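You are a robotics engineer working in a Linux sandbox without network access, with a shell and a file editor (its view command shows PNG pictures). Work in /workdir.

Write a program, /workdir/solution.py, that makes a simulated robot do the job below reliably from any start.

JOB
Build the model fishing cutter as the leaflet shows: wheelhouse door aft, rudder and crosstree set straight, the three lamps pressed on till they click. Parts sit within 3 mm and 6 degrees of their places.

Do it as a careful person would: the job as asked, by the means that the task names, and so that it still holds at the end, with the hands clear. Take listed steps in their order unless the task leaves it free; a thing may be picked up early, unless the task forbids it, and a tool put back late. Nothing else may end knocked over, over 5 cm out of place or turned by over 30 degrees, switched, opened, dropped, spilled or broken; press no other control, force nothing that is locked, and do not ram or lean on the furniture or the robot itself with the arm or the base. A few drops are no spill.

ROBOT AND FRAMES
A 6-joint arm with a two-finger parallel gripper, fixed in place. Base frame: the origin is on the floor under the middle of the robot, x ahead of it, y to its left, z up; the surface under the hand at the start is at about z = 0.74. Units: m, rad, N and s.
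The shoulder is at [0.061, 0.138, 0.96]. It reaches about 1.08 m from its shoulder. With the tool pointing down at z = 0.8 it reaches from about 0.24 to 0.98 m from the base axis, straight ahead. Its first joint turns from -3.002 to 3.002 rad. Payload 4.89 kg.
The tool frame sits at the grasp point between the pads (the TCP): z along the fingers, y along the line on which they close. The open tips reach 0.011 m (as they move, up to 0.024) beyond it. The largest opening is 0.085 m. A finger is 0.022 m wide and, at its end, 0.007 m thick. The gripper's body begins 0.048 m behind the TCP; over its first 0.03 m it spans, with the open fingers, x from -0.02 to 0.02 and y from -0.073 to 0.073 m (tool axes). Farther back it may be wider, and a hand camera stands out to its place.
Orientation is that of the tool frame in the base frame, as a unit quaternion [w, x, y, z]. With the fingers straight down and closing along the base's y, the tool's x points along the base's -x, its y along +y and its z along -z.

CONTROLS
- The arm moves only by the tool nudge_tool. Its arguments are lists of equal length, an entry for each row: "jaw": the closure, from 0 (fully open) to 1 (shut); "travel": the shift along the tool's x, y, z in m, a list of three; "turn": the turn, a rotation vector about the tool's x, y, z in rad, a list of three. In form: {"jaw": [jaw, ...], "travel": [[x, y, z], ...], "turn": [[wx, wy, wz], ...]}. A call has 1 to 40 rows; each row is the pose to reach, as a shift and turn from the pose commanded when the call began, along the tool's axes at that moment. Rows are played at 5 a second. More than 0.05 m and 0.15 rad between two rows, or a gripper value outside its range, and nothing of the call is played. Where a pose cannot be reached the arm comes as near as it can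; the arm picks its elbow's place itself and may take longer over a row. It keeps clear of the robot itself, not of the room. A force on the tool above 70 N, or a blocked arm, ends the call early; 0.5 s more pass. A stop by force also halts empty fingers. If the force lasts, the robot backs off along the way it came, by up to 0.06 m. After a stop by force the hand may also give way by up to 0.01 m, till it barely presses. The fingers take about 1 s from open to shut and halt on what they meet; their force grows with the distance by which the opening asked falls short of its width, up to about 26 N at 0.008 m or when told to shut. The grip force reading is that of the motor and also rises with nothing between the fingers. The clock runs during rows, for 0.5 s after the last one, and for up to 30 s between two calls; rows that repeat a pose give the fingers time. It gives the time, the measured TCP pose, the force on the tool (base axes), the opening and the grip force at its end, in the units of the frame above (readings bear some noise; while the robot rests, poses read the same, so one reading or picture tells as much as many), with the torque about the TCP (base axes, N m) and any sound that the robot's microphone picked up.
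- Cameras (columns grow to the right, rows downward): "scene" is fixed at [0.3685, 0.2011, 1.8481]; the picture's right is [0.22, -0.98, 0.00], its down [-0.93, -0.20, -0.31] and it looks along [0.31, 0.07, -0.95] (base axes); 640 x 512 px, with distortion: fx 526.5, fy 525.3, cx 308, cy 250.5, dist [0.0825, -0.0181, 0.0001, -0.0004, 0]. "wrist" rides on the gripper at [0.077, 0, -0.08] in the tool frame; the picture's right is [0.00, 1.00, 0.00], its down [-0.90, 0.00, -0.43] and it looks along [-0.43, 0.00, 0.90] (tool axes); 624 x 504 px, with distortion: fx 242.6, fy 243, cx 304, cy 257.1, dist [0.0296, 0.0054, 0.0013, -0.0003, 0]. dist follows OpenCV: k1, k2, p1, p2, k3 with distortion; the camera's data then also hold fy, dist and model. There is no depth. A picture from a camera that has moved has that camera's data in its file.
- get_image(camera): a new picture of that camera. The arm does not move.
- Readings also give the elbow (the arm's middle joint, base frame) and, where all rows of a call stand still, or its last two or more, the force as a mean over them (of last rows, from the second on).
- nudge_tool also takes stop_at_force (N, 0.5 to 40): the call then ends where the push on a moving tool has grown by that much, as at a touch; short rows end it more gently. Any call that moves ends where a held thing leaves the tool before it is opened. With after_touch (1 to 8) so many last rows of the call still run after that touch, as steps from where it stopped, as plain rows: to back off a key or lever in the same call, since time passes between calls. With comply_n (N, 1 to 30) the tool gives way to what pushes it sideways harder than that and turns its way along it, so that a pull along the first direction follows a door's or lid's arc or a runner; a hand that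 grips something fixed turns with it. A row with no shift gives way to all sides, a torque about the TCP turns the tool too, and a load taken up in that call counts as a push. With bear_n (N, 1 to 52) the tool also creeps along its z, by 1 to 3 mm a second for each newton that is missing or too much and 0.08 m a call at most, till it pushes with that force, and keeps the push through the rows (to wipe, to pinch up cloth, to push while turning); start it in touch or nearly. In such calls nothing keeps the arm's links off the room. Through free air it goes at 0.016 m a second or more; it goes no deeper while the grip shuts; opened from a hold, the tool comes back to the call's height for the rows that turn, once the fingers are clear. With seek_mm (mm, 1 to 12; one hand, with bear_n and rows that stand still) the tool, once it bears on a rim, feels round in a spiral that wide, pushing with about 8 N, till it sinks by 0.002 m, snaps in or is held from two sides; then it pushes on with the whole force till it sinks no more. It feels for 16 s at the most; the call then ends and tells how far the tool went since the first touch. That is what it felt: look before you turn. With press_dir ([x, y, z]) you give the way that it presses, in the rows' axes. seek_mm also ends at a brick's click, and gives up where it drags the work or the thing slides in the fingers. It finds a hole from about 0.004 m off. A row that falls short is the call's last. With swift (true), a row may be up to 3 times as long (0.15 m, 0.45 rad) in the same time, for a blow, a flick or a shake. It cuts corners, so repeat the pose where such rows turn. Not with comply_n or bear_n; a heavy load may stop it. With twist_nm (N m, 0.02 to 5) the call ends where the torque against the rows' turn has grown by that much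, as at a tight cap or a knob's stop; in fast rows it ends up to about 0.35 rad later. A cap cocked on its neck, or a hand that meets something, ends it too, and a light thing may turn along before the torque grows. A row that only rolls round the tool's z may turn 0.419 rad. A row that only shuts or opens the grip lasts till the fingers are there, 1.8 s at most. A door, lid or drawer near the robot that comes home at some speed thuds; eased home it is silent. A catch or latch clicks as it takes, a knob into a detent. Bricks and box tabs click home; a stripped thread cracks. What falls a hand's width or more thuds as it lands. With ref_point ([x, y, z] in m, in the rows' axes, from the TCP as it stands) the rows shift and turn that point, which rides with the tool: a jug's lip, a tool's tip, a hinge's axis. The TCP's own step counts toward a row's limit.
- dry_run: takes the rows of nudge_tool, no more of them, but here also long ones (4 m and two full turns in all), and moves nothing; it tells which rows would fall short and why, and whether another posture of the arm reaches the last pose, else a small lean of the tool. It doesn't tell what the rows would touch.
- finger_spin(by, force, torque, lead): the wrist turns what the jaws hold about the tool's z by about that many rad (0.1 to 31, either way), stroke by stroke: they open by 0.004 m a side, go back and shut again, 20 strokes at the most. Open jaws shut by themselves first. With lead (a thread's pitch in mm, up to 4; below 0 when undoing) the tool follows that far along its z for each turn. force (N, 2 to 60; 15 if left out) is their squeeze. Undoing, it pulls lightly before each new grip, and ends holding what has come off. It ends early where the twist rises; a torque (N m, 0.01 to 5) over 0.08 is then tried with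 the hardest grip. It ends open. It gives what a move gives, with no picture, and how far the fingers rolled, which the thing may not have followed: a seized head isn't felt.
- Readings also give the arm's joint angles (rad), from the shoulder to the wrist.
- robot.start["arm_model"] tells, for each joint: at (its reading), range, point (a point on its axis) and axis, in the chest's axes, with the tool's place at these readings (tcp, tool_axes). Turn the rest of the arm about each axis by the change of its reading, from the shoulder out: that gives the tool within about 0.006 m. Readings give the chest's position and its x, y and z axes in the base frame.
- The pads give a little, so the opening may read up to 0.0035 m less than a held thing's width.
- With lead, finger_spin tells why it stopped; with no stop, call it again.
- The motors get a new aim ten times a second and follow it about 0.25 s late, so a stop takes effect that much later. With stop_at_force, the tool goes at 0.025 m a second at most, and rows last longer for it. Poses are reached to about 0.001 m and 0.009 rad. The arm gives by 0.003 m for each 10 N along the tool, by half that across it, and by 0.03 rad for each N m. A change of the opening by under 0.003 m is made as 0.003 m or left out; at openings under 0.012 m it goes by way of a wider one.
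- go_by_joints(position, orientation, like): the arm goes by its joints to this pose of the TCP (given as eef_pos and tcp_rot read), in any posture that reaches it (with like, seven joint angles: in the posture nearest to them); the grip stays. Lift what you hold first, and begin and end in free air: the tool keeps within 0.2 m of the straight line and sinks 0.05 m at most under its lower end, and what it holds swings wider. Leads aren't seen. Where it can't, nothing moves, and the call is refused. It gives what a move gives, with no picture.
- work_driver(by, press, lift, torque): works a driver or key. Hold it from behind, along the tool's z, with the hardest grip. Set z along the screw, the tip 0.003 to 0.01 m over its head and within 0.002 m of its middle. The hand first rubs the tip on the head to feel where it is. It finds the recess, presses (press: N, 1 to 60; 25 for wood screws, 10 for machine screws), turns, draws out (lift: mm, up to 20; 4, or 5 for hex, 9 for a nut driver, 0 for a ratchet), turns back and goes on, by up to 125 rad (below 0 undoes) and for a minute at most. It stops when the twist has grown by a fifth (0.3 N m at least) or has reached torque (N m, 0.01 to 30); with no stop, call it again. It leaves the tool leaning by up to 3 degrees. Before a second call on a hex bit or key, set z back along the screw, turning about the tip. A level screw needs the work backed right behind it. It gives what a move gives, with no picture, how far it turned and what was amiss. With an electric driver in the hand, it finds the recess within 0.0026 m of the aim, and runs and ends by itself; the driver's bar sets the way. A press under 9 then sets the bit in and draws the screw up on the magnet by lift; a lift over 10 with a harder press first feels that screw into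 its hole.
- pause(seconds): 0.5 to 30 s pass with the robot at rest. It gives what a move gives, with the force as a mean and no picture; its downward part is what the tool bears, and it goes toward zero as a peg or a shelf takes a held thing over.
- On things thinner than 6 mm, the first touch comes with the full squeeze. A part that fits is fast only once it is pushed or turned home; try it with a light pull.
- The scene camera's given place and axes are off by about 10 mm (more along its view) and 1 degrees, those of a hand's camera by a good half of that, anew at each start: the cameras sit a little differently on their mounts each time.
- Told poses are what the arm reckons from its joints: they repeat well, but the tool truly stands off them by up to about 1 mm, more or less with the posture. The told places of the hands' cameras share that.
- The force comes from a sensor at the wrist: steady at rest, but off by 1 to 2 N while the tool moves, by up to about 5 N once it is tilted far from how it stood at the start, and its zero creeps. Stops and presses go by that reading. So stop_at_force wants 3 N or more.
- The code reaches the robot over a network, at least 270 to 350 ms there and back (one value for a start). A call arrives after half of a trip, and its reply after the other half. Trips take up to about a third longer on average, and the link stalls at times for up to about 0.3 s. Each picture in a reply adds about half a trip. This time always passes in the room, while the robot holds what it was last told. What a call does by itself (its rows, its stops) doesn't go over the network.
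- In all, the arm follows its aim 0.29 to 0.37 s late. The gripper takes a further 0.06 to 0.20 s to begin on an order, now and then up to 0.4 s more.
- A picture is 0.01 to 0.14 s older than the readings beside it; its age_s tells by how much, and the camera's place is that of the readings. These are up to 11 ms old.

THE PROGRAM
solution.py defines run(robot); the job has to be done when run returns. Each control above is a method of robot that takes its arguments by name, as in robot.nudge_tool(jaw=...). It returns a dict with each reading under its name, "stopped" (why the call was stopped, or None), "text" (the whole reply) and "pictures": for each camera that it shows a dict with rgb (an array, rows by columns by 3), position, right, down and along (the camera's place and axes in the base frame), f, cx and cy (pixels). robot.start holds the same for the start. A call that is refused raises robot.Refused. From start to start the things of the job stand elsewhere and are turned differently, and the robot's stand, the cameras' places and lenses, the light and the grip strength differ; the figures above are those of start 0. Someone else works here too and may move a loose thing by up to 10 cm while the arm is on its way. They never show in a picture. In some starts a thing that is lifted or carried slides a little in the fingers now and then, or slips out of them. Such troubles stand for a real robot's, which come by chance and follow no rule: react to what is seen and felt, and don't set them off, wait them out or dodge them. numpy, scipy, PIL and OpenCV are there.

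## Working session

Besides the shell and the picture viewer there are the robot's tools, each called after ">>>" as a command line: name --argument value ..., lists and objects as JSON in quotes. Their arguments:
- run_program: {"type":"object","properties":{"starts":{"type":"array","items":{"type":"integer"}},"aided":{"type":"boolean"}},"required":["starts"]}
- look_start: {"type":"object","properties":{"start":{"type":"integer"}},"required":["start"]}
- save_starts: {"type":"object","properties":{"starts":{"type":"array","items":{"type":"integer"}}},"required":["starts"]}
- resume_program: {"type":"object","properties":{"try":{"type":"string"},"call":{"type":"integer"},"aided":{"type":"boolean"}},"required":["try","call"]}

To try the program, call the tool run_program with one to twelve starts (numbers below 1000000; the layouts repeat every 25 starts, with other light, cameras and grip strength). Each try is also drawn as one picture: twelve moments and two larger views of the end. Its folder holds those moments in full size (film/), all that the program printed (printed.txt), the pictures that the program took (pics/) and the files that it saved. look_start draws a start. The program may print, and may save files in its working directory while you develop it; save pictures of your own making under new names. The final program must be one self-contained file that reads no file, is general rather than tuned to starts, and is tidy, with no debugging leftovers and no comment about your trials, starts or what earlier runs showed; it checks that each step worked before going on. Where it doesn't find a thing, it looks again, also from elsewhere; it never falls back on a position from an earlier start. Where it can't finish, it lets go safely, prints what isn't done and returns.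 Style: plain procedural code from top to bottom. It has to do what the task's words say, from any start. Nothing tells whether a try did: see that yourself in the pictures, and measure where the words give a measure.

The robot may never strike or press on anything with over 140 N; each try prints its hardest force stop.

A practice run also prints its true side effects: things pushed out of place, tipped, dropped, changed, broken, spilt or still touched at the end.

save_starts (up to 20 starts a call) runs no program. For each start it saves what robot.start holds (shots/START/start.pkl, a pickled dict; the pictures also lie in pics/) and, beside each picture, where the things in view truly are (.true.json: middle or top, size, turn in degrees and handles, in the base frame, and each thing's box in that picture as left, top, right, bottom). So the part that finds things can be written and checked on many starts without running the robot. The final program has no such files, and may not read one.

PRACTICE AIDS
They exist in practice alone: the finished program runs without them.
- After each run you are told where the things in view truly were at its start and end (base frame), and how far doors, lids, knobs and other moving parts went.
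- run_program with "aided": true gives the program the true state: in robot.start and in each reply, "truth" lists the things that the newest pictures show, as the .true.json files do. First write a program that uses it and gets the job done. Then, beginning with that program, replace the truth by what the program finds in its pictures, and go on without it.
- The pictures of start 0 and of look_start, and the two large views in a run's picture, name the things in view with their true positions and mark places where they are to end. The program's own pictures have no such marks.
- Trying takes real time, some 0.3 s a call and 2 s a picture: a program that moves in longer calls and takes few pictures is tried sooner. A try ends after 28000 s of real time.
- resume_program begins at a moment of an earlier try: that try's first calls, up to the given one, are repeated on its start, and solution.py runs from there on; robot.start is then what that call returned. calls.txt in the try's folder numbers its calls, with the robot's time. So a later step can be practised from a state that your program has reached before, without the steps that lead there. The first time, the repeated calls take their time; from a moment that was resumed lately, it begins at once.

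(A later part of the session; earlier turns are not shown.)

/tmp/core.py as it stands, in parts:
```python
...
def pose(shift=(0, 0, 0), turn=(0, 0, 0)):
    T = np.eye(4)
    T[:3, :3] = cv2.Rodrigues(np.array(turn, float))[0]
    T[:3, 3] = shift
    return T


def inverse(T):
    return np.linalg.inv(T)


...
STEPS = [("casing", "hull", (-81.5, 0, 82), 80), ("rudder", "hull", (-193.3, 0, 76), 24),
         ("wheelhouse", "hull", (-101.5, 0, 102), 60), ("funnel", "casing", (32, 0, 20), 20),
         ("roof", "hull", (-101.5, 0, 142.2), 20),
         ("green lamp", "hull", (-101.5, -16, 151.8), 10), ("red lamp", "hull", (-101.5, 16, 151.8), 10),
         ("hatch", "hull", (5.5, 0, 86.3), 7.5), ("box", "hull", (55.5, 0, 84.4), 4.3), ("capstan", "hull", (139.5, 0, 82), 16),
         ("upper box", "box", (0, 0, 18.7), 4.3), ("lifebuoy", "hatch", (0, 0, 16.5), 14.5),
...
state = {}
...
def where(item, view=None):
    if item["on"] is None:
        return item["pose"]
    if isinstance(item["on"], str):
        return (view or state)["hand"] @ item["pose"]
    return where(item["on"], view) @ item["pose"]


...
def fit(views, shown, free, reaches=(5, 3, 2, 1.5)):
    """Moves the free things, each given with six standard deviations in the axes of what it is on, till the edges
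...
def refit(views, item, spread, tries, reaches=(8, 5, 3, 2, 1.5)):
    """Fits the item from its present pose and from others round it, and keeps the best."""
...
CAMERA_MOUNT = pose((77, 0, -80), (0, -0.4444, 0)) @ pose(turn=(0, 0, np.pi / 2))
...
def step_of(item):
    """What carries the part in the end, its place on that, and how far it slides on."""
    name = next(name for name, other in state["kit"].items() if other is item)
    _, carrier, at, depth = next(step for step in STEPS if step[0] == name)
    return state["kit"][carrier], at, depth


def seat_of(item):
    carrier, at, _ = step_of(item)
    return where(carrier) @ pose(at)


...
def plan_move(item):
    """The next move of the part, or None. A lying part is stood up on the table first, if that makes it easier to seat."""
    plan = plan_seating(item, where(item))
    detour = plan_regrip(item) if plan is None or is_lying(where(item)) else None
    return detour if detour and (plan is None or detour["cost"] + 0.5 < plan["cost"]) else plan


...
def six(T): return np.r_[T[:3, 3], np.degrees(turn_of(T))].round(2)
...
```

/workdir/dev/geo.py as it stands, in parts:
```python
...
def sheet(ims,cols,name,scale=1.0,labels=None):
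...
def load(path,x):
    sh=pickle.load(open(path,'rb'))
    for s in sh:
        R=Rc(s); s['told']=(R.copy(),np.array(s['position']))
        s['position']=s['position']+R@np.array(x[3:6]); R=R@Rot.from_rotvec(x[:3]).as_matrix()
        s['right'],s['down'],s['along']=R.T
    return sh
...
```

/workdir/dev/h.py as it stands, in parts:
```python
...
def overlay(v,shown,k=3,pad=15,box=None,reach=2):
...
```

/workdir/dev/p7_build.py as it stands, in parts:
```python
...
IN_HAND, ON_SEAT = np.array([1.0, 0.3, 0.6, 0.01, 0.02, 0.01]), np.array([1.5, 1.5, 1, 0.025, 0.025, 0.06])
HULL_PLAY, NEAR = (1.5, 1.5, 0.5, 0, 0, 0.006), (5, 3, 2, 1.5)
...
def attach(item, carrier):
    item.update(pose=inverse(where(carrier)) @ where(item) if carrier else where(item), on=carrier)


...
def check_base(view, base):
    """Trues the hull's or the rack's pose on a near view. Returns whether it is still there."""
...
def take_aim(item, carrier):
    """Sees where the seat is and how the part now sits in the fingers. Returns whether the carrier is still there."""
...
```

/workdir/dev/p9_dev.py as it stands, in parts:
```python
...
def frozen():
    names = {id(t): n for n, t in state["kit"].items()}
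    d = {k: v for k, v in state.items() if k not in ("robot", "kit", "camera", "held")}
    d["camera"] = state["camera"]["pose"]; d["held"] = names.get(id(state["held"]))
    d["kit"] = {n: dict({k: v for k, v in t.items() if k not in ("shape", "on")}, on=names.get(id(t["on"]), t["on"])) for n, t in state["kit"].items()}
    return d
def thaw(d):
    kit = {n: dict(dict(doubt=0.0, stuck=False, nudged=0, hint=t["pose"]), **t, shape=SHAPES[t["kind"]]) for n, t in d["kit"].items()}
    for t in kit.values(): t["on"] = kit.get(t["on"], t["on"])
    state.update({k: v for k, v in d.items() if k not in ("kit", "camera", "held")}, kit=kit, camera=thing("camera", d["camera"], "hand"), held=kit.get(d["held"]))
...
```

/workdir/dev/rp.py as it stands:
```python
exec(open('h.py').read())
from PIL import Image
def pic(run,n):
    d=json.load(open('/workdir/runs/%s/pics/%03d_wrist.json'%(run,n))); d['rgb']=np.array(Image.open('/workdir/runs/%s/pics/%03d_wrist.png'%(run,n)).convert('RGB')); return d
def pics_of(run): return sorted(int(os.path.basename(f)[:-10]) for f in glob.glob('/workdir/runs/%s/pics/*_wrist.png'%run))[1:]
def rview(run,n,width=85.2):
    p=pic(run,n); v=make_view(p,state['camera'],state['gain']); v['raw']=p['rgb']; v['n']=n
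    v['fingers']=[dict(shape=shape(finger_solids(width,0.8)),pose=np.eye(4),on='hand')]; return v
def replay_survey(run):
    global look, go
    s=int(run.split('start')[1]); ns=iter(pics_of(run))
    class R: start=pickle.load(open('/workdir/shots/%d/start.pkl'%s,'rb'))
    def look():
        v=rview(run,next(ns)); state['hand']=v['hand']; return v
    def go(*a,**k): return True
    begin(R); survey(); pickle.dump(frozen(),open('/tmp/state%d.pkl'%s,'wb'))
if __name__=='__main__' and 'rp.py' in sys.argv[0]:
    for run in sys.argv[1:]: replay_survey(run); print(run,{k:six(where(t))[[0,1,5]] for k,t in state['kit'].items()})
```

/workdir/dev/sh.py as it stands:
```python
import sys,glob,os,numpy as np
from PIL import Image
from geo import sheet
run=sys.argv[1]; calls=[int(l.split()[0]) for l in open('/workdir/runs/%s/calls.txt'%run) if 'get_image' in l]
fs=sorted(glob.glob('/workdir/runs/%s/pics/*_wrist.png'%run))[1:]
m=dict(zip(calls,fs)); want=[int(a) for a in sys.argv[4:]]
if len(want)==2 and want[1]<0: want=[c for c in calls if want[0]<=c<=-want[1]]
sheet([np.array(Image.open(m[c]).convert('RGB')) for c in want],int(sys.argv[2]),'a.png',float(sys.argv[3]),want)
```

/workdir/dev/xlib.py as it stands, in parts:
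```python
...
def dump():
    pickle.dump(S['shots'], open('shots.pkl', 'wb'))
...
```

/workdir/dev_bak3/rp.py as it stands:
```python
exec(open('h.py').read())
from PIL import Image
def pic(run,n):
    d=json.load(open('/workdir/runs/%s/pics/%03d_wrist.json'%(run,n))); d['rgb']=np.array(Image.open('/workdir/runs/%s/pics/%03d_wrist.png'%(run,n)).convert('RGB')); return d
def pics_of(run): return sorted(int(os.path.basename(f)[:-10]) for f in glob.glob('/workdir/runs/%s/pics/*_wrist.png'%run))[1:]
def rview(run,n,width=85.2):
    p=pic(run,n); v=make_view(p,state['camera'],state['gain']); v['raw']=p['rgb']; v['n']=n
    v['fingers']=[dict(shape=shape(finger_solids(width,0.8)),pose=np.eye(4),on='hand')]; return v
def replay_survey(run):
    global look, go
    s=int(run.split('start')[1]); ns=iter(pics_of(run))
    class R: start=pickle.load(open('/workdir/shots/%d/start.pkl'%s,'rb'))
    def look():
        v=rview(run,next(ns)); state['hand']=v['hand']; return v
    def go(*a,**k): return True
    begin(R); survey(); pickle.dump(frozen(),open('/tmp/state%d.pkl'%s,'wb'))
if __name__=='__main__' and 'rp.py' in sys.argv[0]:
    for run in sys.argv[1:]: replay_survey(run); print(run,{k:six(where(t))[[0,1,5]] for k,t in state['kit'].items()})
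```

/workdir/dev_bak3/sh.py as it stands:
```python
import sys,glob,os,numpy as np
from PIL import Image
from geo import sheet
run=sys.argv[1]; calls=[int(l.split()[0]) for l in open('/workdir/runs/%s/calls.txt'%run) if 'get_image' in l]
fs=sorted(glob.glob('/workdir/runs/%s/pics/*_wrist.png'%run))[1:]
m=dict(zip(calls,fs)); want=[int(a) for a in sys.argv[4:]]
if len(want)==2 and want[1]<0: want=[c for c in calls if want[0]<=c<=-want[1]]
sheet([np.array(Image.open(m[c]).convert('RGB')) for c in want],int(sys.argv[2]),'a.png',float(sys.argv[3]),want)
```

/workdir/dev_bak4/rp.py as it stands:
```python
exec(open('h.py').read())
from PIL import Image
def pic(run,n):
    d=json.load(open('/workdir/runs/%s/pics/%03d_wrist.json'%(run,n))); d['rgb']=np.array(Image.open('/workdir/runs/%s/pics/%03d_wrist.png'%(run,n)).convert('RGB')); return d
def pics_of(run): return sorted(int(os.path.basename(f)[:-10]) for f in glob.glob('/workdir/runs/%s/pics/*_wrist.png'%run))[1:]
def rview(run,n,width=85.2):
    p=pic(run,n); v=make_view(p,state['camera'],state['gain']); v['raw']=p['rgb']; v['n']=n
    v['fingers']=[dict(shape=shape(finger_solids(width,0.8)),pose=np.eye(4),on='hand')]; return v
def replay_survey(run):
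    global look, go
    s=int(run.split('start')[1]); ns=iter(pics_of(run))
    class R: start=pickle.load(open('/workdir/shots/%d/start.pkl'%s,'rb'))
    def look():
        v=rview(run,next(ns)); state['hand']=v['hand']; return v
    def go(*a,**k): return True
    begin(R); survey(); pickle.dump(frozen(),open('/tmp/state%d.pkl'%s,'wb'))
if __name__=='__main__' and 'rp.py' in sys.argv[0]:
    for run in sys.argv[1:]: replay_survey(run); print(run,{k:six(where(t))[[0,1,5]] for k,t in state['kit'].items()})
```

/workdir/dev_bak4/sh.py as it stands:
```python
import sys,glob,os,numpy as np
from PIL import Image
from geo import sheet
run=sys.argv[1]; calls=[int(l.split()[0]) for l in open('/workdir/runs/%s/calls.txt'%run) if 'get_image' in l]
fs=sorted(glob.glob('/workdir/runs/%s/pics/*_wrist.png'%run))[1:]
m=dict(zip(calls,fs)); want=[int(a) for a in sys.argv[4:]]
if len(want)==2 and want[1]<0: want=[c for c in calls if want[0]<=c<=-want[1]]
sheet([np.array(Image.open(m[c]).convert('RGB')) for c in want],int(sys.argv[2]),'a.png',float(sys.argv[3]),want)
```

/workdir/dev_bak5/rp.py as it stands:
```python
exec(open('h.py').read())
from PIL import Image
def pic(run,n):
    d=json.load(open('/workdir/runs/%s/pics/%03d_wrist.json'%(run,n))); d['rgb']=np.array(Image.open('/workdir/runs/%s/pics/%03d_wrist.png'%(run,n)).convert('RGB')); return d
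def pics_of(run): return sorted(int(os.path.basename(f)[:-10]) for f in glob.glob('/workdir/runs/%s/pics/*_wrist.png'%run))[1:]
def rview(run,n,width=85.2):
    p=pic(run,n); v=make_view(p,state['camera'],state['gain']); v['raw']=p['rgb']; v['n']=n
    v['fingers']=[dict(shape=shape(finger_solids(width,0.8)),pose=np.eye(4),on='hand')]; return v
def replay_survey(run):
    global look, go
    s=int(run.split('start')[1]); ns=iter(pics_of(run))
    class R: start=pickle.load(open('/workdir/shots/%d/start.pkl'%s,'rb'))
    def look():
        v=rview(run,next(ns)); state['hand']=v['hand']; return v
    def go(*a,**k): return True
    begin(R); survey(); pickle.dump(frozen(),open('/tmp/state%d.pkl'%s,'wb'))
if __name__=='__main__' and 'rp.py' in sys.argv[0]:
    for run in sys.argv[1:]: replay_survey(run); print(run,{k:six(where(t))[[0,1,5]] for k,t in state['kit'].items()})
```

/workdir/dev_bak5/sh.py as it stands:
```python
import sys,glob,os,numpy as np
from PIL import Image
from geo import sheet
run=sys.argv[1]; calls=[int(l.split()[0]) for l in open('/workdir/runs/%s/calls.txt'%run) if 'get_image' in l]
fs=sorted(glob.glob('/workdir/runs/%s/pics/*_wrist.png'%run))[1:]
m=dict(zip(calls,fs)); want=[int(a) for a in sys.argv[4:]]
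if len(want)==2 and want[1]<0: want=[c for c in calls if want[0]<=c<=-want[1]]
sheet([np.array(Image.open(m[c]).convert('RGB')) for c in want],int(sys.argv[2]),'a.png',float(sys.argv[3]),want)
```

```bash
cd /workdir/dev; cat > ends35.txt <<'E'
100 hull .708 .359 .821 172;casing .788 .348 .842 175;wheelhouse .808 .345 .862 174;roof .808 .346 .886 172;funnel .757 .351 .866 115;hatch .702 .361 .842 172;lifebuoy .703 .36 .848 158;box .653 .367 .835 -8;box2 .654 .367 .853 -8;capstan .569 .378 .834 -89;main .613 .372 .892 -127;crosstree .612 .372 .931 -7;mizzen .894 .334 .89 172;flag .883 .336 .957 171;rudder .919 .331 .798 173;red .806 .33 .904 -140
101 hull .538 -.611 .821 -136;casing .596 -.555 .842 -136;wheelhouse .611 -.541 .862 -137;roof .61 -.541 .886 44;funnel .573 -.577 .866 -83;hatch .534 -.615 .842 44;lifebuoy .534 -.614 .848 -91;box .498 -.65 .835 -136;box2 .497 -.65 .853 44;capstan .438 -.708 .834 67;main .469 -.678 .892 179;crosstree .469 -.678 .931 44;mizzen .673 -.481 .89 -136;flag .665 -.488 .956 -135;rudder .691 -.463 .798 -136;red .622 -.552 .904 99
102 hull .477 -.639 .821 -31;casing .408 -.597 .842 -31;wheelhouse .39 -.587 .862 -31;roof .391 -.587 .886 149;funnel .436 -.614 .866 79;hatch .482 -.642 .842 149;lifebuoy .482 -.643 .848 149;box .525 -.668 .835 -31;box2 .525 -.668 .853 150;capstan .597 -.712 .834 5;main .56 -.689 .892 -166;crosstree .56 -.689 .931 -31;mizzen .316 -.542 .89 -31;flag .326 -.548 .957 -31;rudder .295 -.529 .798 -32;red .399 -.574 .904 97
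103 hull .469 -.603 .821 -135;casing .527 -.546 .842 -134;wheelhouse .54 -.532 .862 -134;roof .54 -.531 .886 45;funnel .505 -.568 .866 -30;hatch .465 -.607 .842 -135;lifebuoy .465 -.607 .848 -46;box .43 -.643 .835 -135;box2 .429 -.643 .853 45;capstan .37 -.702 .834 -46;main .401 -.671 .892 -178;crosstree .401 -.671 .931 45;mizzen .602 -.47 .89 -135;rudder .619 -.452 .798 -133;red .552 -.543 .904 105;green .529 -.52 .904 90
104 hull .523 -.579 .821 28;casing .452 -.618 .842 28;wheelhouse .435 -.628 .862 28;roof .435 -.628 .886 -151;funnel .48 -.602 .866 -20;hatch .529 -.576 .842 -152;lifebuoy .529 -.576 .848 162;box2 .572 -.553 .853 -151;capstan .646 -.512 .834 7;main .607 -.534 .892 -167;crosstree .608 -.533 .931 29;mizzen .358 -.669 .89 28;flag .368 -.663 .957 29;rudder .336 -.681 .798 31;red .427 -.613 .904 69;green .442 -.641 .904 -151
107 hull .445 -.641 .821 -138;casing .505 -.587 .842 -138;wheelhouse .52 -.574 .862 -138;roof .52 -.575 .886 -138;funnel .482 -.608 .866 75;hatch .441 -.646 .842 42;lifebuoy .442 -.646 .848 101;box2 .404 -.678 .853 42;box .404 -.679 .835 42;capstan .342 -.736 .834 -138;main .374 -.706 .892 -169;crosstree .375 -.706 .931 41;mizzen .584 -.515 .89 -138;flag .576 -.523 .956 -138;rudder .603 -.499 .798 -138;green .509 -.562 .904 -107
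109 hull .456 -.619 .821 -135;casing .513 -.562 .842 -135;wheelhouse .528 -.548 .862 -135;roof .527 -.547 .886 45;funnel .491 -.584 .866 -145;hatch .451 -.624 .842 45;lifebuoy .451 -.625 .848 150;box2 .417 -.658 .853 45;box .417 -.659 .835 45;capstan .356 -.718 .834 -157;main .388 -.687 .892 180;crosstree .388 -.687 .931 45;mizzen .588 -.486 .89 -135;flag .58 -.494 .956 -135;rudder .606 -.469 .798 -135;red .538 -.559 .904 105
111 hull .712 -.133 .821 -90;casing .712 -.051 .842 -91;wheelhouse .713 -.032 .862 -90;roof .712 -.032 .886 90;funnel .711 -.083 .866 -144;hatch .712 -.138 .842 -90;lifebuoy .712 -.139 .848 100;box2 .712 -.189 .853 90;box .711 -.189 .835 90;capstan .711 -.273 .834 -156;main .711 -.229 .892 -106;crosstree .71 -.229 .931 90;mizzen .713 .055 .89 -90;flag .713 .044 .956 -90;rudder .712 .08 .798 -88;red .728 -.032 .904 163
113 hull .554 -.492 .821 160;casing .629 -.52 .842 161;wheelhouse .649 -.526 .862 161;roof .648 -.526 .886 -20;funnel .599 -.51 .866 151;hatch .549 -.49 .842 -20;lifebuoy .548 -.49 .848 -7;box2 .5 -.473 .853 160;box .5 -.473 .835 -20;capstan .422 -.444 .834 154;main .463 -.459 .892 -170;crosstree .463 -.459 .931 -20;mizzen .731 -.555 .89 160;flag .72 -.551 .956 161;rudder .754 -.564 .798 158;red .644 -.541 .904 -35
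118 hull .308 -.678 .821 -135;casing .366 -.621 .842 -135;wheelhouse .38 -.607 .862 -135;roof .379 -.607 .886 45;funnel .343 -.643 .866 -162;hatch .303 -.682 .842 -135;lifebuoy .303 -.682 .848 -151;box2 .269 -.718 .853 45;box .269 -.718 .835 -135;capstan .209 -.777 .834 90;main .24 -.746 .892 -150;crosstree .24 -.746 .931 -135;mizzen .441 -.546 .89 -135;flag .434 -.555 .957 -136;rudder .458 -.527 .798 -135;red .39 -.618 .904 132
120 hull .507 -.547 .821 -121;casing .549 -.478 .842 -122;wheelhouse .559 -.461 .862 -122;roof .559 -.461 .886 58;funnel .532 -.505 .866 -142;hatch .503 -.553 .842 59;lifebuoy .503 -.552 .848 161;box .479 -.595 .835 -121;box2 .48 -.595 .853 59;capstan .436 -.668 .834 -166;main .458 -.63 .892 -86;crosstree .458 -.63 .931 59;mizzen .604 -.387 .89 -121;flag .599 -.397 .956 -122;rudder .617 -.365 .798 -121;red .573 -.469 .904 109
124 hull .491 -.584 .821 -135;casing .548 -.527 .842 -135;wheelhouse .562 -.513 .862 -135;roof .562 -.512 .886 -135;funnel .526 -.549 .866 86;hatch .487 -.588 .842 45;lifebuoy .486 -.588 .848 134;box2 .452 -.623 .853 45;box .452 -.623 .835 45;capstan .391 -.683 .834 145;main .423 -.652 .892 -164;crosstree .423 -.652 .931 -135;mizzen .624 -.451 .89 -135;flag .616 -.459 .957 -135;rudder .642 -.433 .798 -135;red .574 -.524 .904 123
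E
cat > chk.py <<'E'
import sys,numpy as np
X=dict(casing=(-81.5,0),wheelhouse=(-101.5,0),roof=(-101.5,0),funnel=(-49.5,0),hatch=(5.5,0),lifebuoy=(5.5,0),box=(55.5,0),box2=(55.5,0),capstan=(139.5,0),main=(95.5,0),crosstree=(95.5,0),mizzen=(-186.8,0),flag=(-175.8,0),rudder=(-213,0),red=(-101.5,16),green=(-101.5,-16))
SYM=dict(casing=360,wheelhouse=360,roof=180,hatch=180,box=180,box2=180,crosstree=180,mizzen=360,flag=360,rudder=360)
Z={}
for l in open(sys.argv[1]):
    s,r=l.split(' ',1); P={p.split()[0]:np.array(p.split()[1:],float) for p in r.split(';')}; h=P.pop('hull')
    a=np.radians(h[3]); best=None
    for d in np.radians(np.linspace(-0.5,0.5,11)):
        R=np.array([[np.cos(a+d),np.sin(a+d)],[-np.sin(a+d),np.cos(a+d)]]); e={k:np.linalg.norm(R@(v[:2]-h[:2])*1000-X[k]) for k,v in P.items()}
        if best is None or sum(e.values())<sum(best.values()): best=e
    t={k:abs((P[k][3]-h[3]+SYM[k]/2)%SYM[k]-SYM[k]/2) for k in P if k in SYM}
    for k,v in P.items(): Z.setdefault(k,set()).add(v[2])
    k=max(best,key=best.get); j=max(t,key=t.get); print(s,'worst place %s %.1f mm'%(k,best[k]),'| worst turn %s %.0f deg'%(j,t[j]))
print({k:sorted(map(float,v)) for k,v in Z.items()})
E
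python chk.py ends35.txt; cat ends.py; python ends.py $(cd ../runs; ls -d 035_*)
```

```text
100 worst place funnel 1.5 mm | worst turn casing 3 deg
101 worst place box2 1.2 mm | worst turn wheelhouse 1 deg
102 worst place funnel 1.5 mm | worst turn box2 1 deg
103 worst place mizzen 1.3 mm | worst turn rudder 2 deg
104 worst place wheelhouse 1.3 mm | worst turn rudder 3 deg
107 worst place roof 2.1 mm | worst turn crosstree 1 deg
109 worst place lifebuoy 2.4 mm | worst turn casing 0 deg
111 worst place crosstree 1.7 mm | worst turn rudder 2 deg
113 worst place funnel 2.1 mm | worst turn rudder 2 deg
118 worst place flag 1.8 mm | worst turn flag 1 deg
120 worst place capstan 1.9 mm | worst turn casing 1 deg
124 worst place capstan 1.4 mm | worst turn casing 0 deg
{'casing': [0.842], 'wheelhouse': [0.862], 'roof': [0.886], 'funnel': [0.866], 'hatch': [0.842], 'lifebuoy': [0.848], 'box': [0.835], 'box2': [0.853], 'capstan': [0.834], 'main': [0.892], 'crosstree': [0.931], 'mizzen': [0.89], 'flag': [0.956, 0.957], 'rudder': [0.798], 'red': [0.904], 'green': [0.904]}
import sys,glob,cv2,numpy as np
ims=[]
for r in sys.argv[1:]:
    fs=sorted(glob.glob('/workdir/runs/%s/pics/*wrist*.png'%r),key=lambda f:int(f.split('/')[-1].split('_')[0]))[-6:]
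    row=[]
    for f in (fs[0],fs[2]):
        im=cv2.resize(cv2.imread(f)[40:400,130:490],(270,270),interpolation=cv2.INTER_AREA); cv2.putText(im,r[-7:]+' '+f.split('/')[-1][:4],(4,16),0,0.5,(0,255,255),1); row.append(im)
    ims+=row
while len(ims)%6: ims.append(ims[0]*0)
cv2.imwrite('/workdir/v/a.png',np.vstack([np.hstack(ims[i:i+6]) for i in range(0,len(ims),6)]))
```

View /workdir/v/a.png

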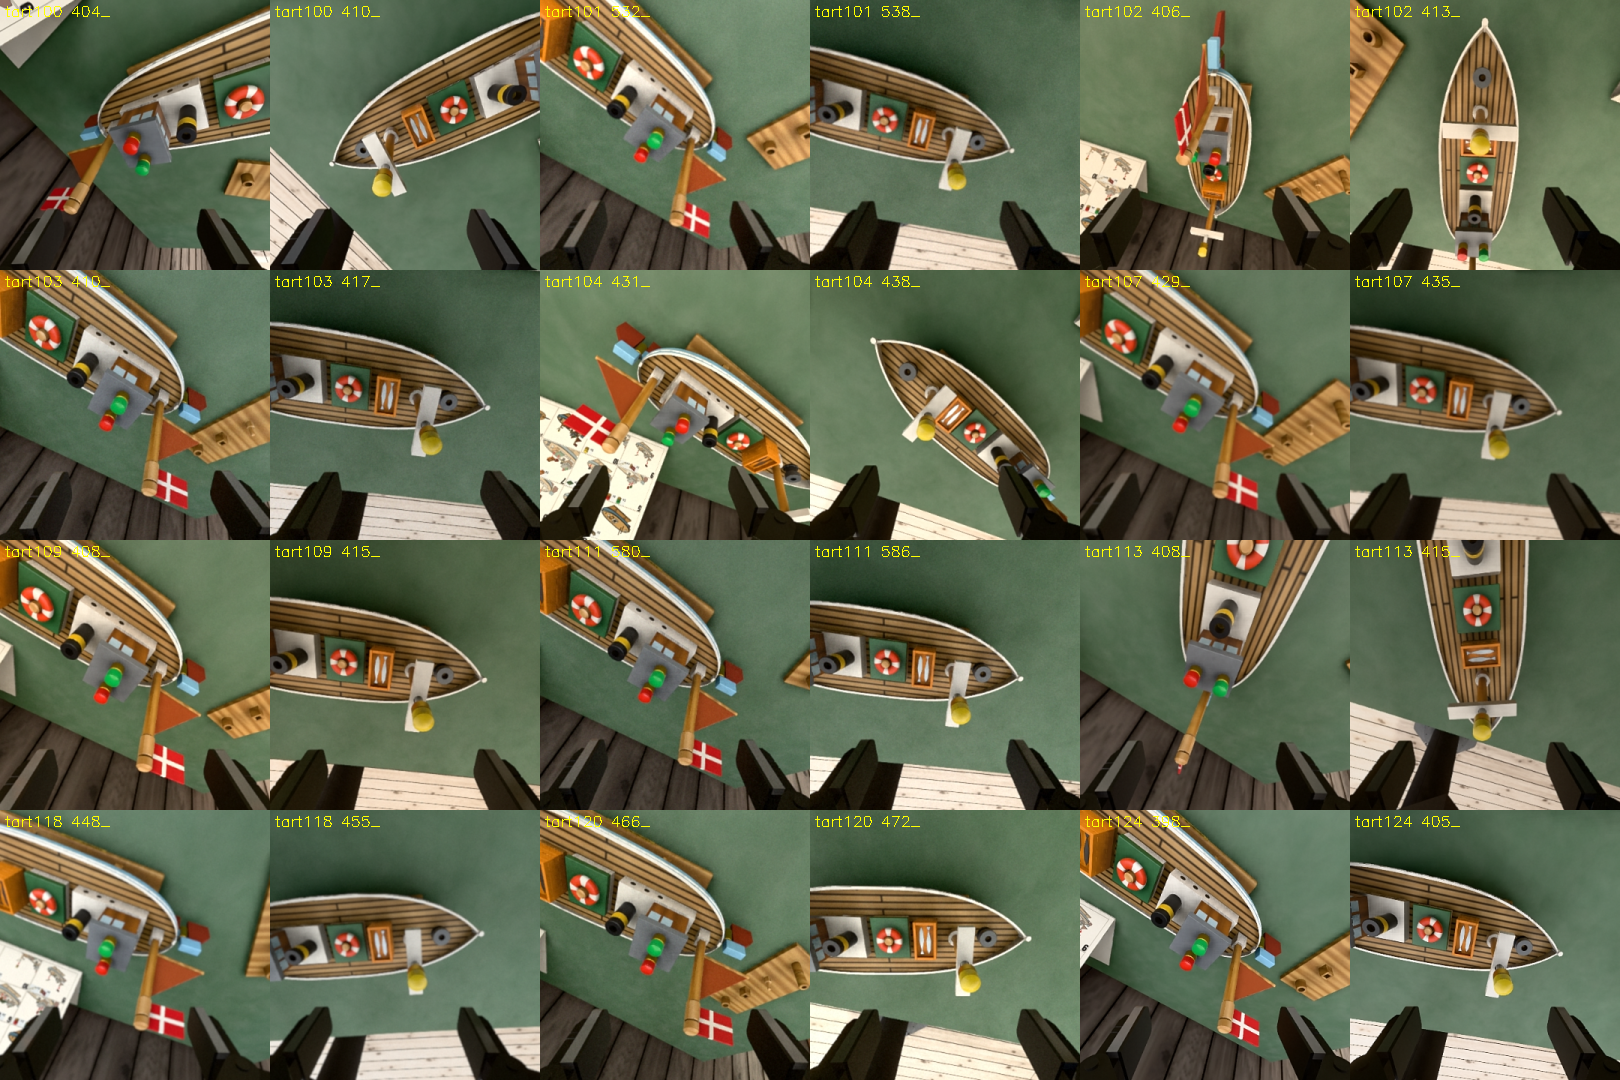

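```bash
cd /workdir/dev; cat > seq.py <<'E'
import sys
for r in sys.argv[1:]:
    L=[l.split() for l in open('/workdir/runs/%s/calls.txt'%r) if l[0].isdigit()]
    out=[];n=0
    for l in L:
        if l[3]=='get_image': out.append('%s:%d'%(l[0],n)); n=0
        else: n+=1
    print(r,' '.join(o for o in out if int(o.split(':')[1])>=11), '| pics',len(out))
E
python seq.py $(cd ../runs; ls -d 035_*); python sh.py 035_start111 12 0.33 24 -539
```

```text
035_start100  | pics 89
035_start101 331:43 386:11 | pics 110
035_start102  | pics 92
035_start103  | pics 95
035_start104  | pics 96
035_start107 259:14 | pics 96
035_start109  | pics 89
035_start111 322:44 366:43 413:46 | pics 105
035_start113  | pics 91
035_start118  | pics 99
035_start120  | pics 105
035_start124 146:11 | pics 87
```

View /workdir/v/a.png

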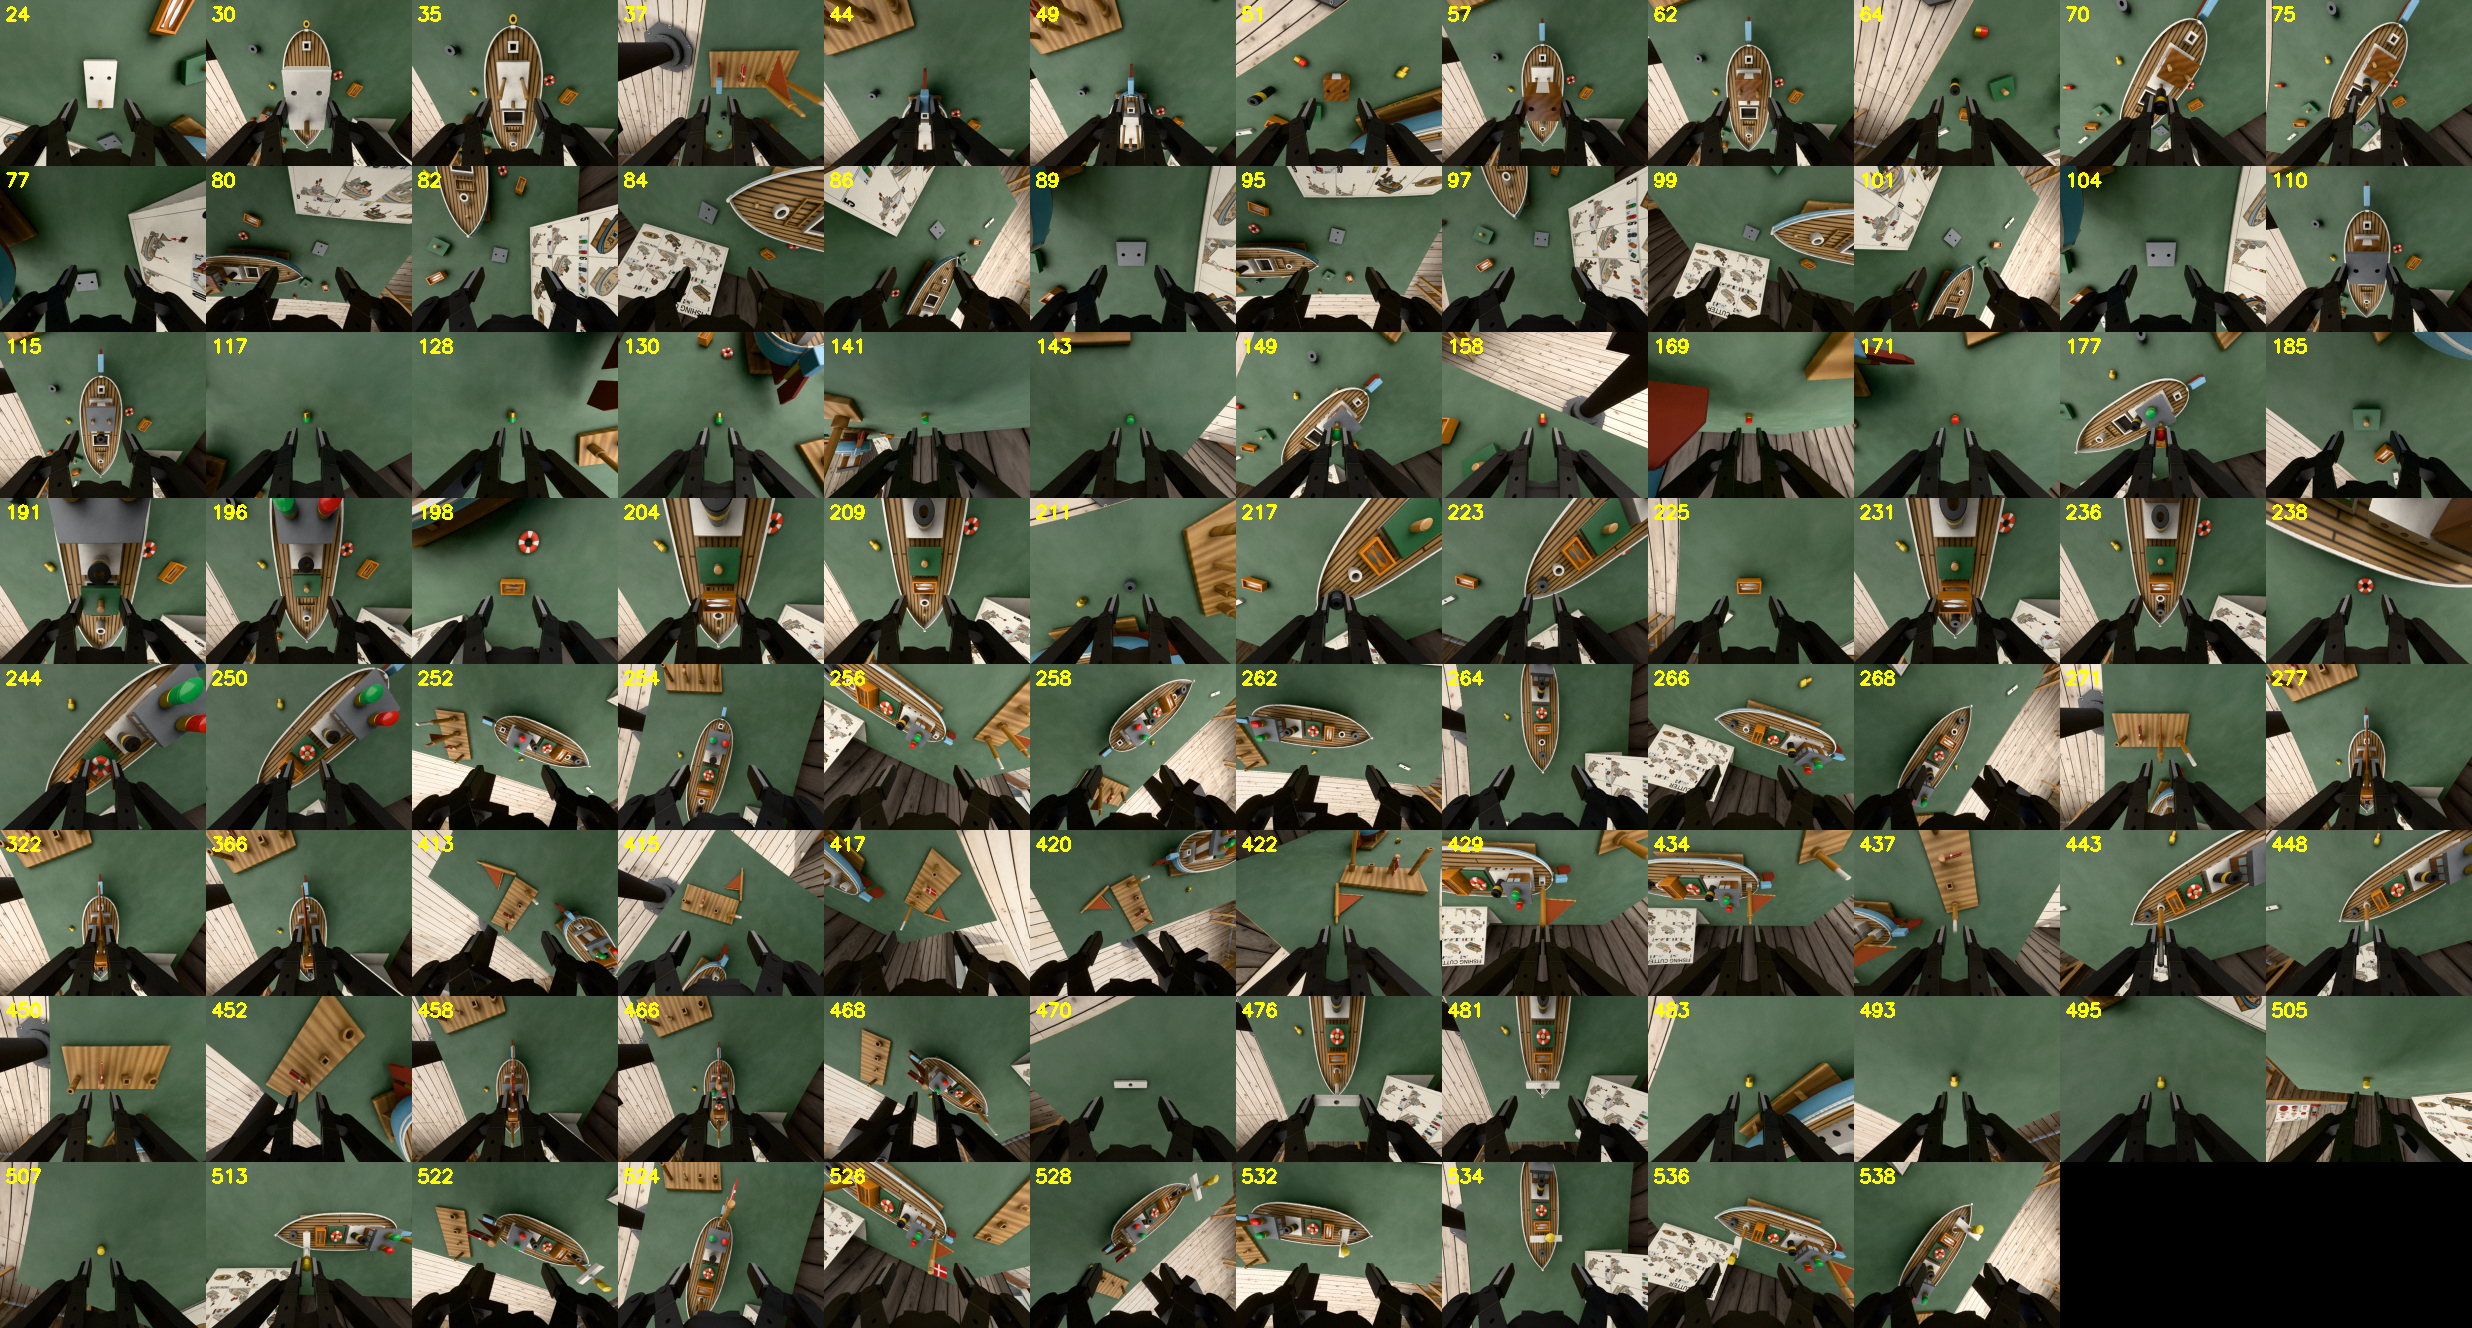

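```bash
cd /workdir/dev; ls ../shots | tr '\n' ' '; sed -n '277,325p;364,415p' ../runs/035_start111/calls.txt | awk '{printf "%s(%.1f) ", $1, $2-p; p=$2}'; echo; python - <<'E'
import numpy as np,glob
from PIL import Image
from geo import sheet
ims=[];lab=[]
for run,want in (('035_start111',(271,277,322,366)),('035_start101',None)):
    calls=[int(l.split()[0]) for l in open('/workdir/runs/%s/calls.txt'%run) if 'get_image' in l]
    m=dict(zip(calls,sorted(glob.glob('/workdir/runs/%s/pics/*_wrist.png'%run))[1:]))
    if want is None: i=calls.index(331); want=calls[i-2:i+2]
    for c in want: ims.append(np.array(Image.open(m[c]).convert('RGB'))[110:390,250:370]); lab.append(c)
sheet(ims,8,'a.png',2.6,lab)
E
```

```text
0 1 10 11 12 13 14 15 16 2 3 4 5 6 7 8 9 95 277(893.8) 278(4.0) 279(2.6) 280(1.6) 281(2.5) 282(1.6) 283(2.4) 284(1.6) 285(2.2) 286(1.6) 287(2.4) 288(1.6) 289(2.5) 290(1.5) 291(2.4) 292(1.6) 293(2.3) 294(1.6) 295(2.5) 296(1.6) 297(2.4) 298(1.6) 299(2.2) 300(1.7) 301(2.3) 302(1.5) 303(2.5) 304(1.6) 305(2.4) 306(1.6) 307(2.4) 308(1.5) 309(2.5) 310(1.6) 311(2.2) 312(1.6) 313(2.4) 314(1.5) 315(2.5) 316(1.6) 317(2.5) 318(17.7) 319(1.9) 320(1.7) 321(1.4) 322(0.4) 323(3.7) 324(2.8) 325(1.6) 364(93.1) 365(1.5) 366(0.4) 367(3.8) 368(3.0) 369(1.5) 370(2.4) 371(1.6) 372(2.5) 373(1.6) 374(2.5) 375(1.5) 376(2.5) 377(1.6) 378(2.5) 379(1.6) 380(2.4) 381(1.6) 382(2.1) 383(1.5) 384(2.2) 385(1.5) 386(2.5) 387(1.6) 388(2.5) 389(1.6) 390(2.4) 391(1.6) 392(2.2) 393(1.5) 394(2.5) 395(1.5) 396(2.5) 397(1.6) 398(2.5) 399(1.6) 400(2.4) 401(1.6) 402(2.2) 403(1.6) 404(2.4) 405(1.6) 406(2.5) 407(17.5) 408(1.8) 409(3.6) 410(2.4) 411(1.8) 412(3.2) 413(0.3) 414(5.1) 415(0.4) 
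```

View /workdir/v/a.png

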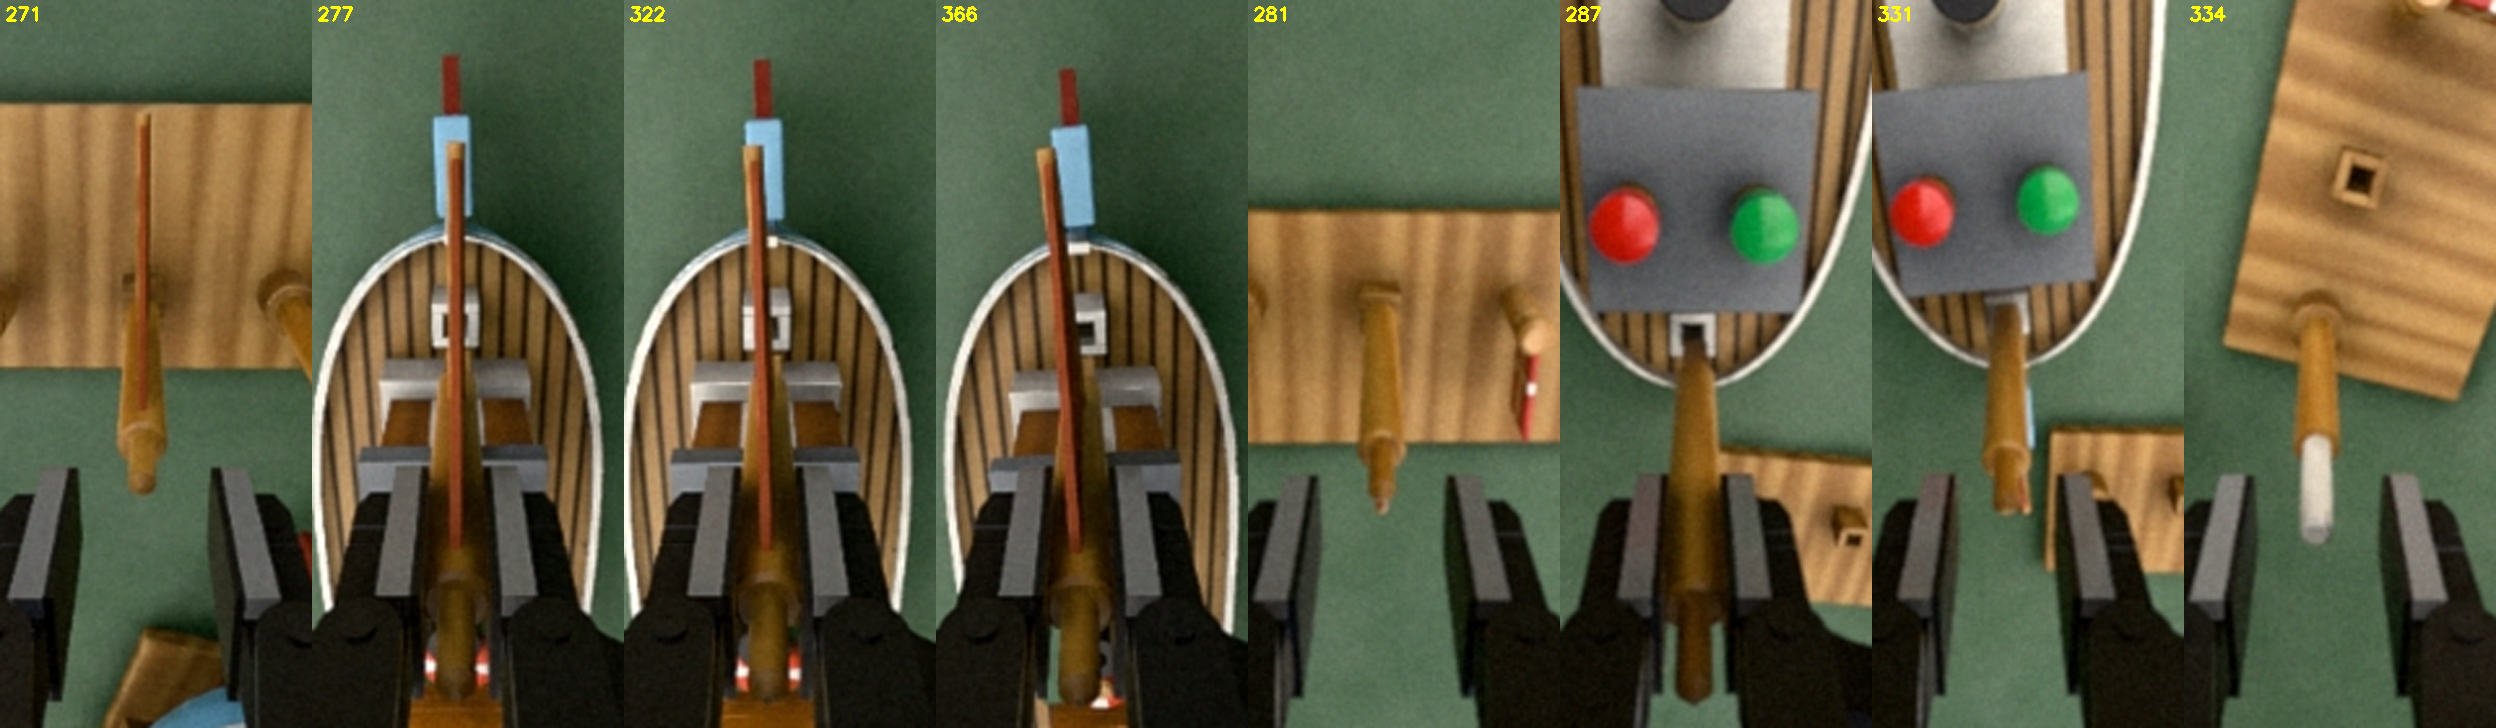

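>>> save_starts --starts '[101,111]'

```text
shots/101: start.pkl, pics/000_scene.true.json, pics/000_wrist.true.json
shots/111: start.pkl, pics/000_scene.true.json, pics/000_wrist.true.json
```

```bash
cd /workdir/dev; time python rp.py 035_start111 2>&1 | tail -3 | cut -c1-600; cat > t66.py <<'E'
exec(open('rp.py').read())
run='035_start111'
thaw(pickle.load(open('/tmp/state111.pkl','rb')))
calls=[int(l.split()[0]) for l in open('/workdir/runs/%s/calls.txt'%run) if 'get_image' in l]
m=dict(zip(calls,pics_of(run))); K=state['kit']; H=K['hull']
for name,*_ in STEPS[:12]:
    item=K[name]; item.update(pose=seat_of(item),on=None,clicked='lamp' in name); attach(item,step_of(item)[0])
V=[rview(run,m[c]) for c in (252,254,256,258,262,264,266,268)]
print(fit(V,[H],[(H,HULL_PLAY)]),six(H['pose']),'cam',six(inverse(CAMERA_MOUNT)@state['camera']['pose']))
it=K['mizzen mast']; v=rview(run,m[271],26.6); state['hand']=v['hand']; state['width']=26.6
check_base(v,K['rack']); print(refit([v],it,ON_SEAT,1,NEAR),six(it['pose']))
plan=plan_move(it); print(plan['cost'],six(plan['hand']),six(inverse(v['hand'])@where(it)))
pickle.dump(frozen(),open('/tmp/st111.pkl','wb'))
ims=[overlay(v,[it],3,25)]
state['hold']=inverse(plan['hand']); state['held']=it; it['on']='hand'
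for c in (277,322,366):
    v=rview(run,m[c],11.3); state['hand']=v['hand']; state['width']=11.3
    it['pose']=state['hold']
    print(c,'nominal to seat',six(inverse(seat_of(it))@where(it)))
    def look(): return v
    def draw(*a,**k): pass
    take_aim(it,H)
    print(c,'in hand',six(inverse(state['hold'])@it['pose']),'to seat',six(inverse(seat_of(it))@where(it)))
    ims.append(overlay(v,[it],3,25))
    base=it['pose']
    for p in (-0.09,-0.06,-0.03,0,0.03,0.06,0.09):
        it['pose']=pose((0,0,14),(0,p,0))@pose((0,0,-14))@base
        s=refit([v],it,IN_HAND,1,(4,3,2,1.5)); print('   ',p,round(s,2),six(inverse(state['hold'])@it['pose']))
sheet(ims,6,'a.png')
E
python t66.py
```

```text
 locate red lamp 0.84 [ 447.98 -296.95  746.82   16.78   93.17   54.02]
 locate yellow lamp 0.84 [ 571.8  -107.04  746.82   66.94   60.21   -4.77]
035_start111 {'hull': array([ 711.1 , -132.88,  -89.86]), 'leaflet': array([ 927.21, -495.39,  179.45]), 'rack': array([655.48, 210.18, -73.16]), 'casing': array([ 710.62, -474.96,   34.49]), 'rudder': array([493.05, 161.03, -73.15]), 'wheelhouse': array([ 538.1 , -252.26,  -28.14]), 'funnel': array([ 478.57, -402.8 ,   61.18]), 'roof': array([ 856.71, -337.99, -112.43]), 'green lamp': array([867.78, 247.17,  -9.74]), 'red lamp': array([ 447.98, -296.95,   54.02]), 'hatch': array([ 580.2 , -350.67,   57.01]), 'box': array([ 888.26, -128.49,  158.29]), 'capstan': array([556.84,  11.79, -86.67])
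[np.float64(0.8581235697940504)] [ 710.02 -133.07  739.9    -0.     -0.    -90.52] cam [ 0.42 -1.99 -3.32 -0.8  -0.43 -0.12]
  base rack 0.86 [-0.04 -0.24 -0.54  0.    0.   -0.18]
0.4758364312267658 [ -0.58 -57.55  11.84  -0.32  -1.41  -0.26]
0.65774704082673 [   0.     0.   115.4   -0.  -180.    -0. ] [ -0.15  -1.44 167.04  -0.68 179.61   0.73]
277 nominal to seat [ 0.73  0.48 30.86  0.06 -0.42 -0.37]
  base hull 0.89 [-0.29 -0.23  0.18  0.    0.   -0.  ]
  hover mizzen mast 0.48 [ 0.3 -0.3  0. ] [ 0.53 -0.64  0.04]
277 in hand [ 0.47 -0.9   0.34 -0.53 -0.64 -0.04] to seat [ 1.49 -0.2  31.02 -0.47 -1.06 -0.41]
    -0.09 0.57 [ 8.84 -0.82  0.63 -0.47 -5.75 -0.  ]
    -0.06 0.55 [ 7.12 -1.12  0.88 -0.65 -4.45 -0.09]
    -0.03 0.58 [ 6.58 -1.33  1.36 -0.73 -4.12 -0.26]
    0 0.54 [ 1.15 -1.17  0.75 -0.65 -1.44 -0.17]
    0.03 0.54 [-2.25 -0.94  0.54 -0.55  0.67 -0.07]
    0.06 0.59 [-4.5  -0.85  0.73 -0.49  2.05 -0.02]
    0.09 0.53 [-6.56 -1.16  1.03 -0.66  3.56 -0.1 ]
322 nominal to seat [ 0.42  0.93 30.11  0.61  0.24  0.11]
  base hull 0.88 [ 0.13  0.06 -0.01  0.    0.   -0.  ]
  hover mizzen mast 0.42 [ 0.6 -1.6 -0.1] [ 0.14  0.2  -3.19]
322 in hand [-0.89  0.02 -0.01 -0.14  0.2   3.19] to seat [-0.6   0.89 30.11  0.48  0.41  3.31]
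    -0.09 0.54 [ 8.53 -0.41  0.45 -0.38 -5.22  2.74]
    -0.06 0.5 [ 6.28  0.54  0.48  0.06 -3.92  3.27]
    -0.03 0.5 [ 2.93  0.64  0.5   0.12 -2.46  3.41]
    0 0.47 [-0.93 -0.3   0.07 -0.26 -0.32  2.94]
    0.03 0.45 [-3.29 -0.34 -0.11 -0.27  1.76  2.98]
    0.06 0.43 [-5.29 -0.18  0.77 -0.17  2.27  3.07]
    0.09 0.4 [-9.05  0.94  0.73  0.37  4.89  3.71]
366 nominal to seat [-1.51 -0.45 29.27  0.22  1.34 -2.82]
  base hull 0.77 [-0.29  0.08  0.03  0.    0.    0.07]
  hover mizzen mast 0.48 [ 0.8 -3.8  0.2] [-0.27 -0.71 -7.65]
366 in hand [-0.31  0.84  0.22  0.27 -0.71  7.65] to seat [-1.49  0.5  29.46  0.57  0.61  4.76]
    -0.09 0.49 [ 9.72  0.41  1.17 -0.18 -6.18  6.8 ]
    -0.06 0.48 [ 6.45  1.    0.65  0.17 -4.23  7.2 ]
    -0.03 0.55 [ 2.41  1.12  0.21  0.35 -2.21  7.36]
    0 0.58 [-0.6   0.83  0.28  0.28 -0.73  7.28]
    0.03 0.58 [-1.94  0.7   0.93  0.23 -0.25  7.3 ]
    0.06 0.54 [-5.96  0.54  0.63  0.3   1.86  7.19]
    0.09 0.48 [-8.92  0.69  0.9   0.48  3.79  7.26]
real	0m57.247s
user	0m55.399s
sys	0m1.812s
```

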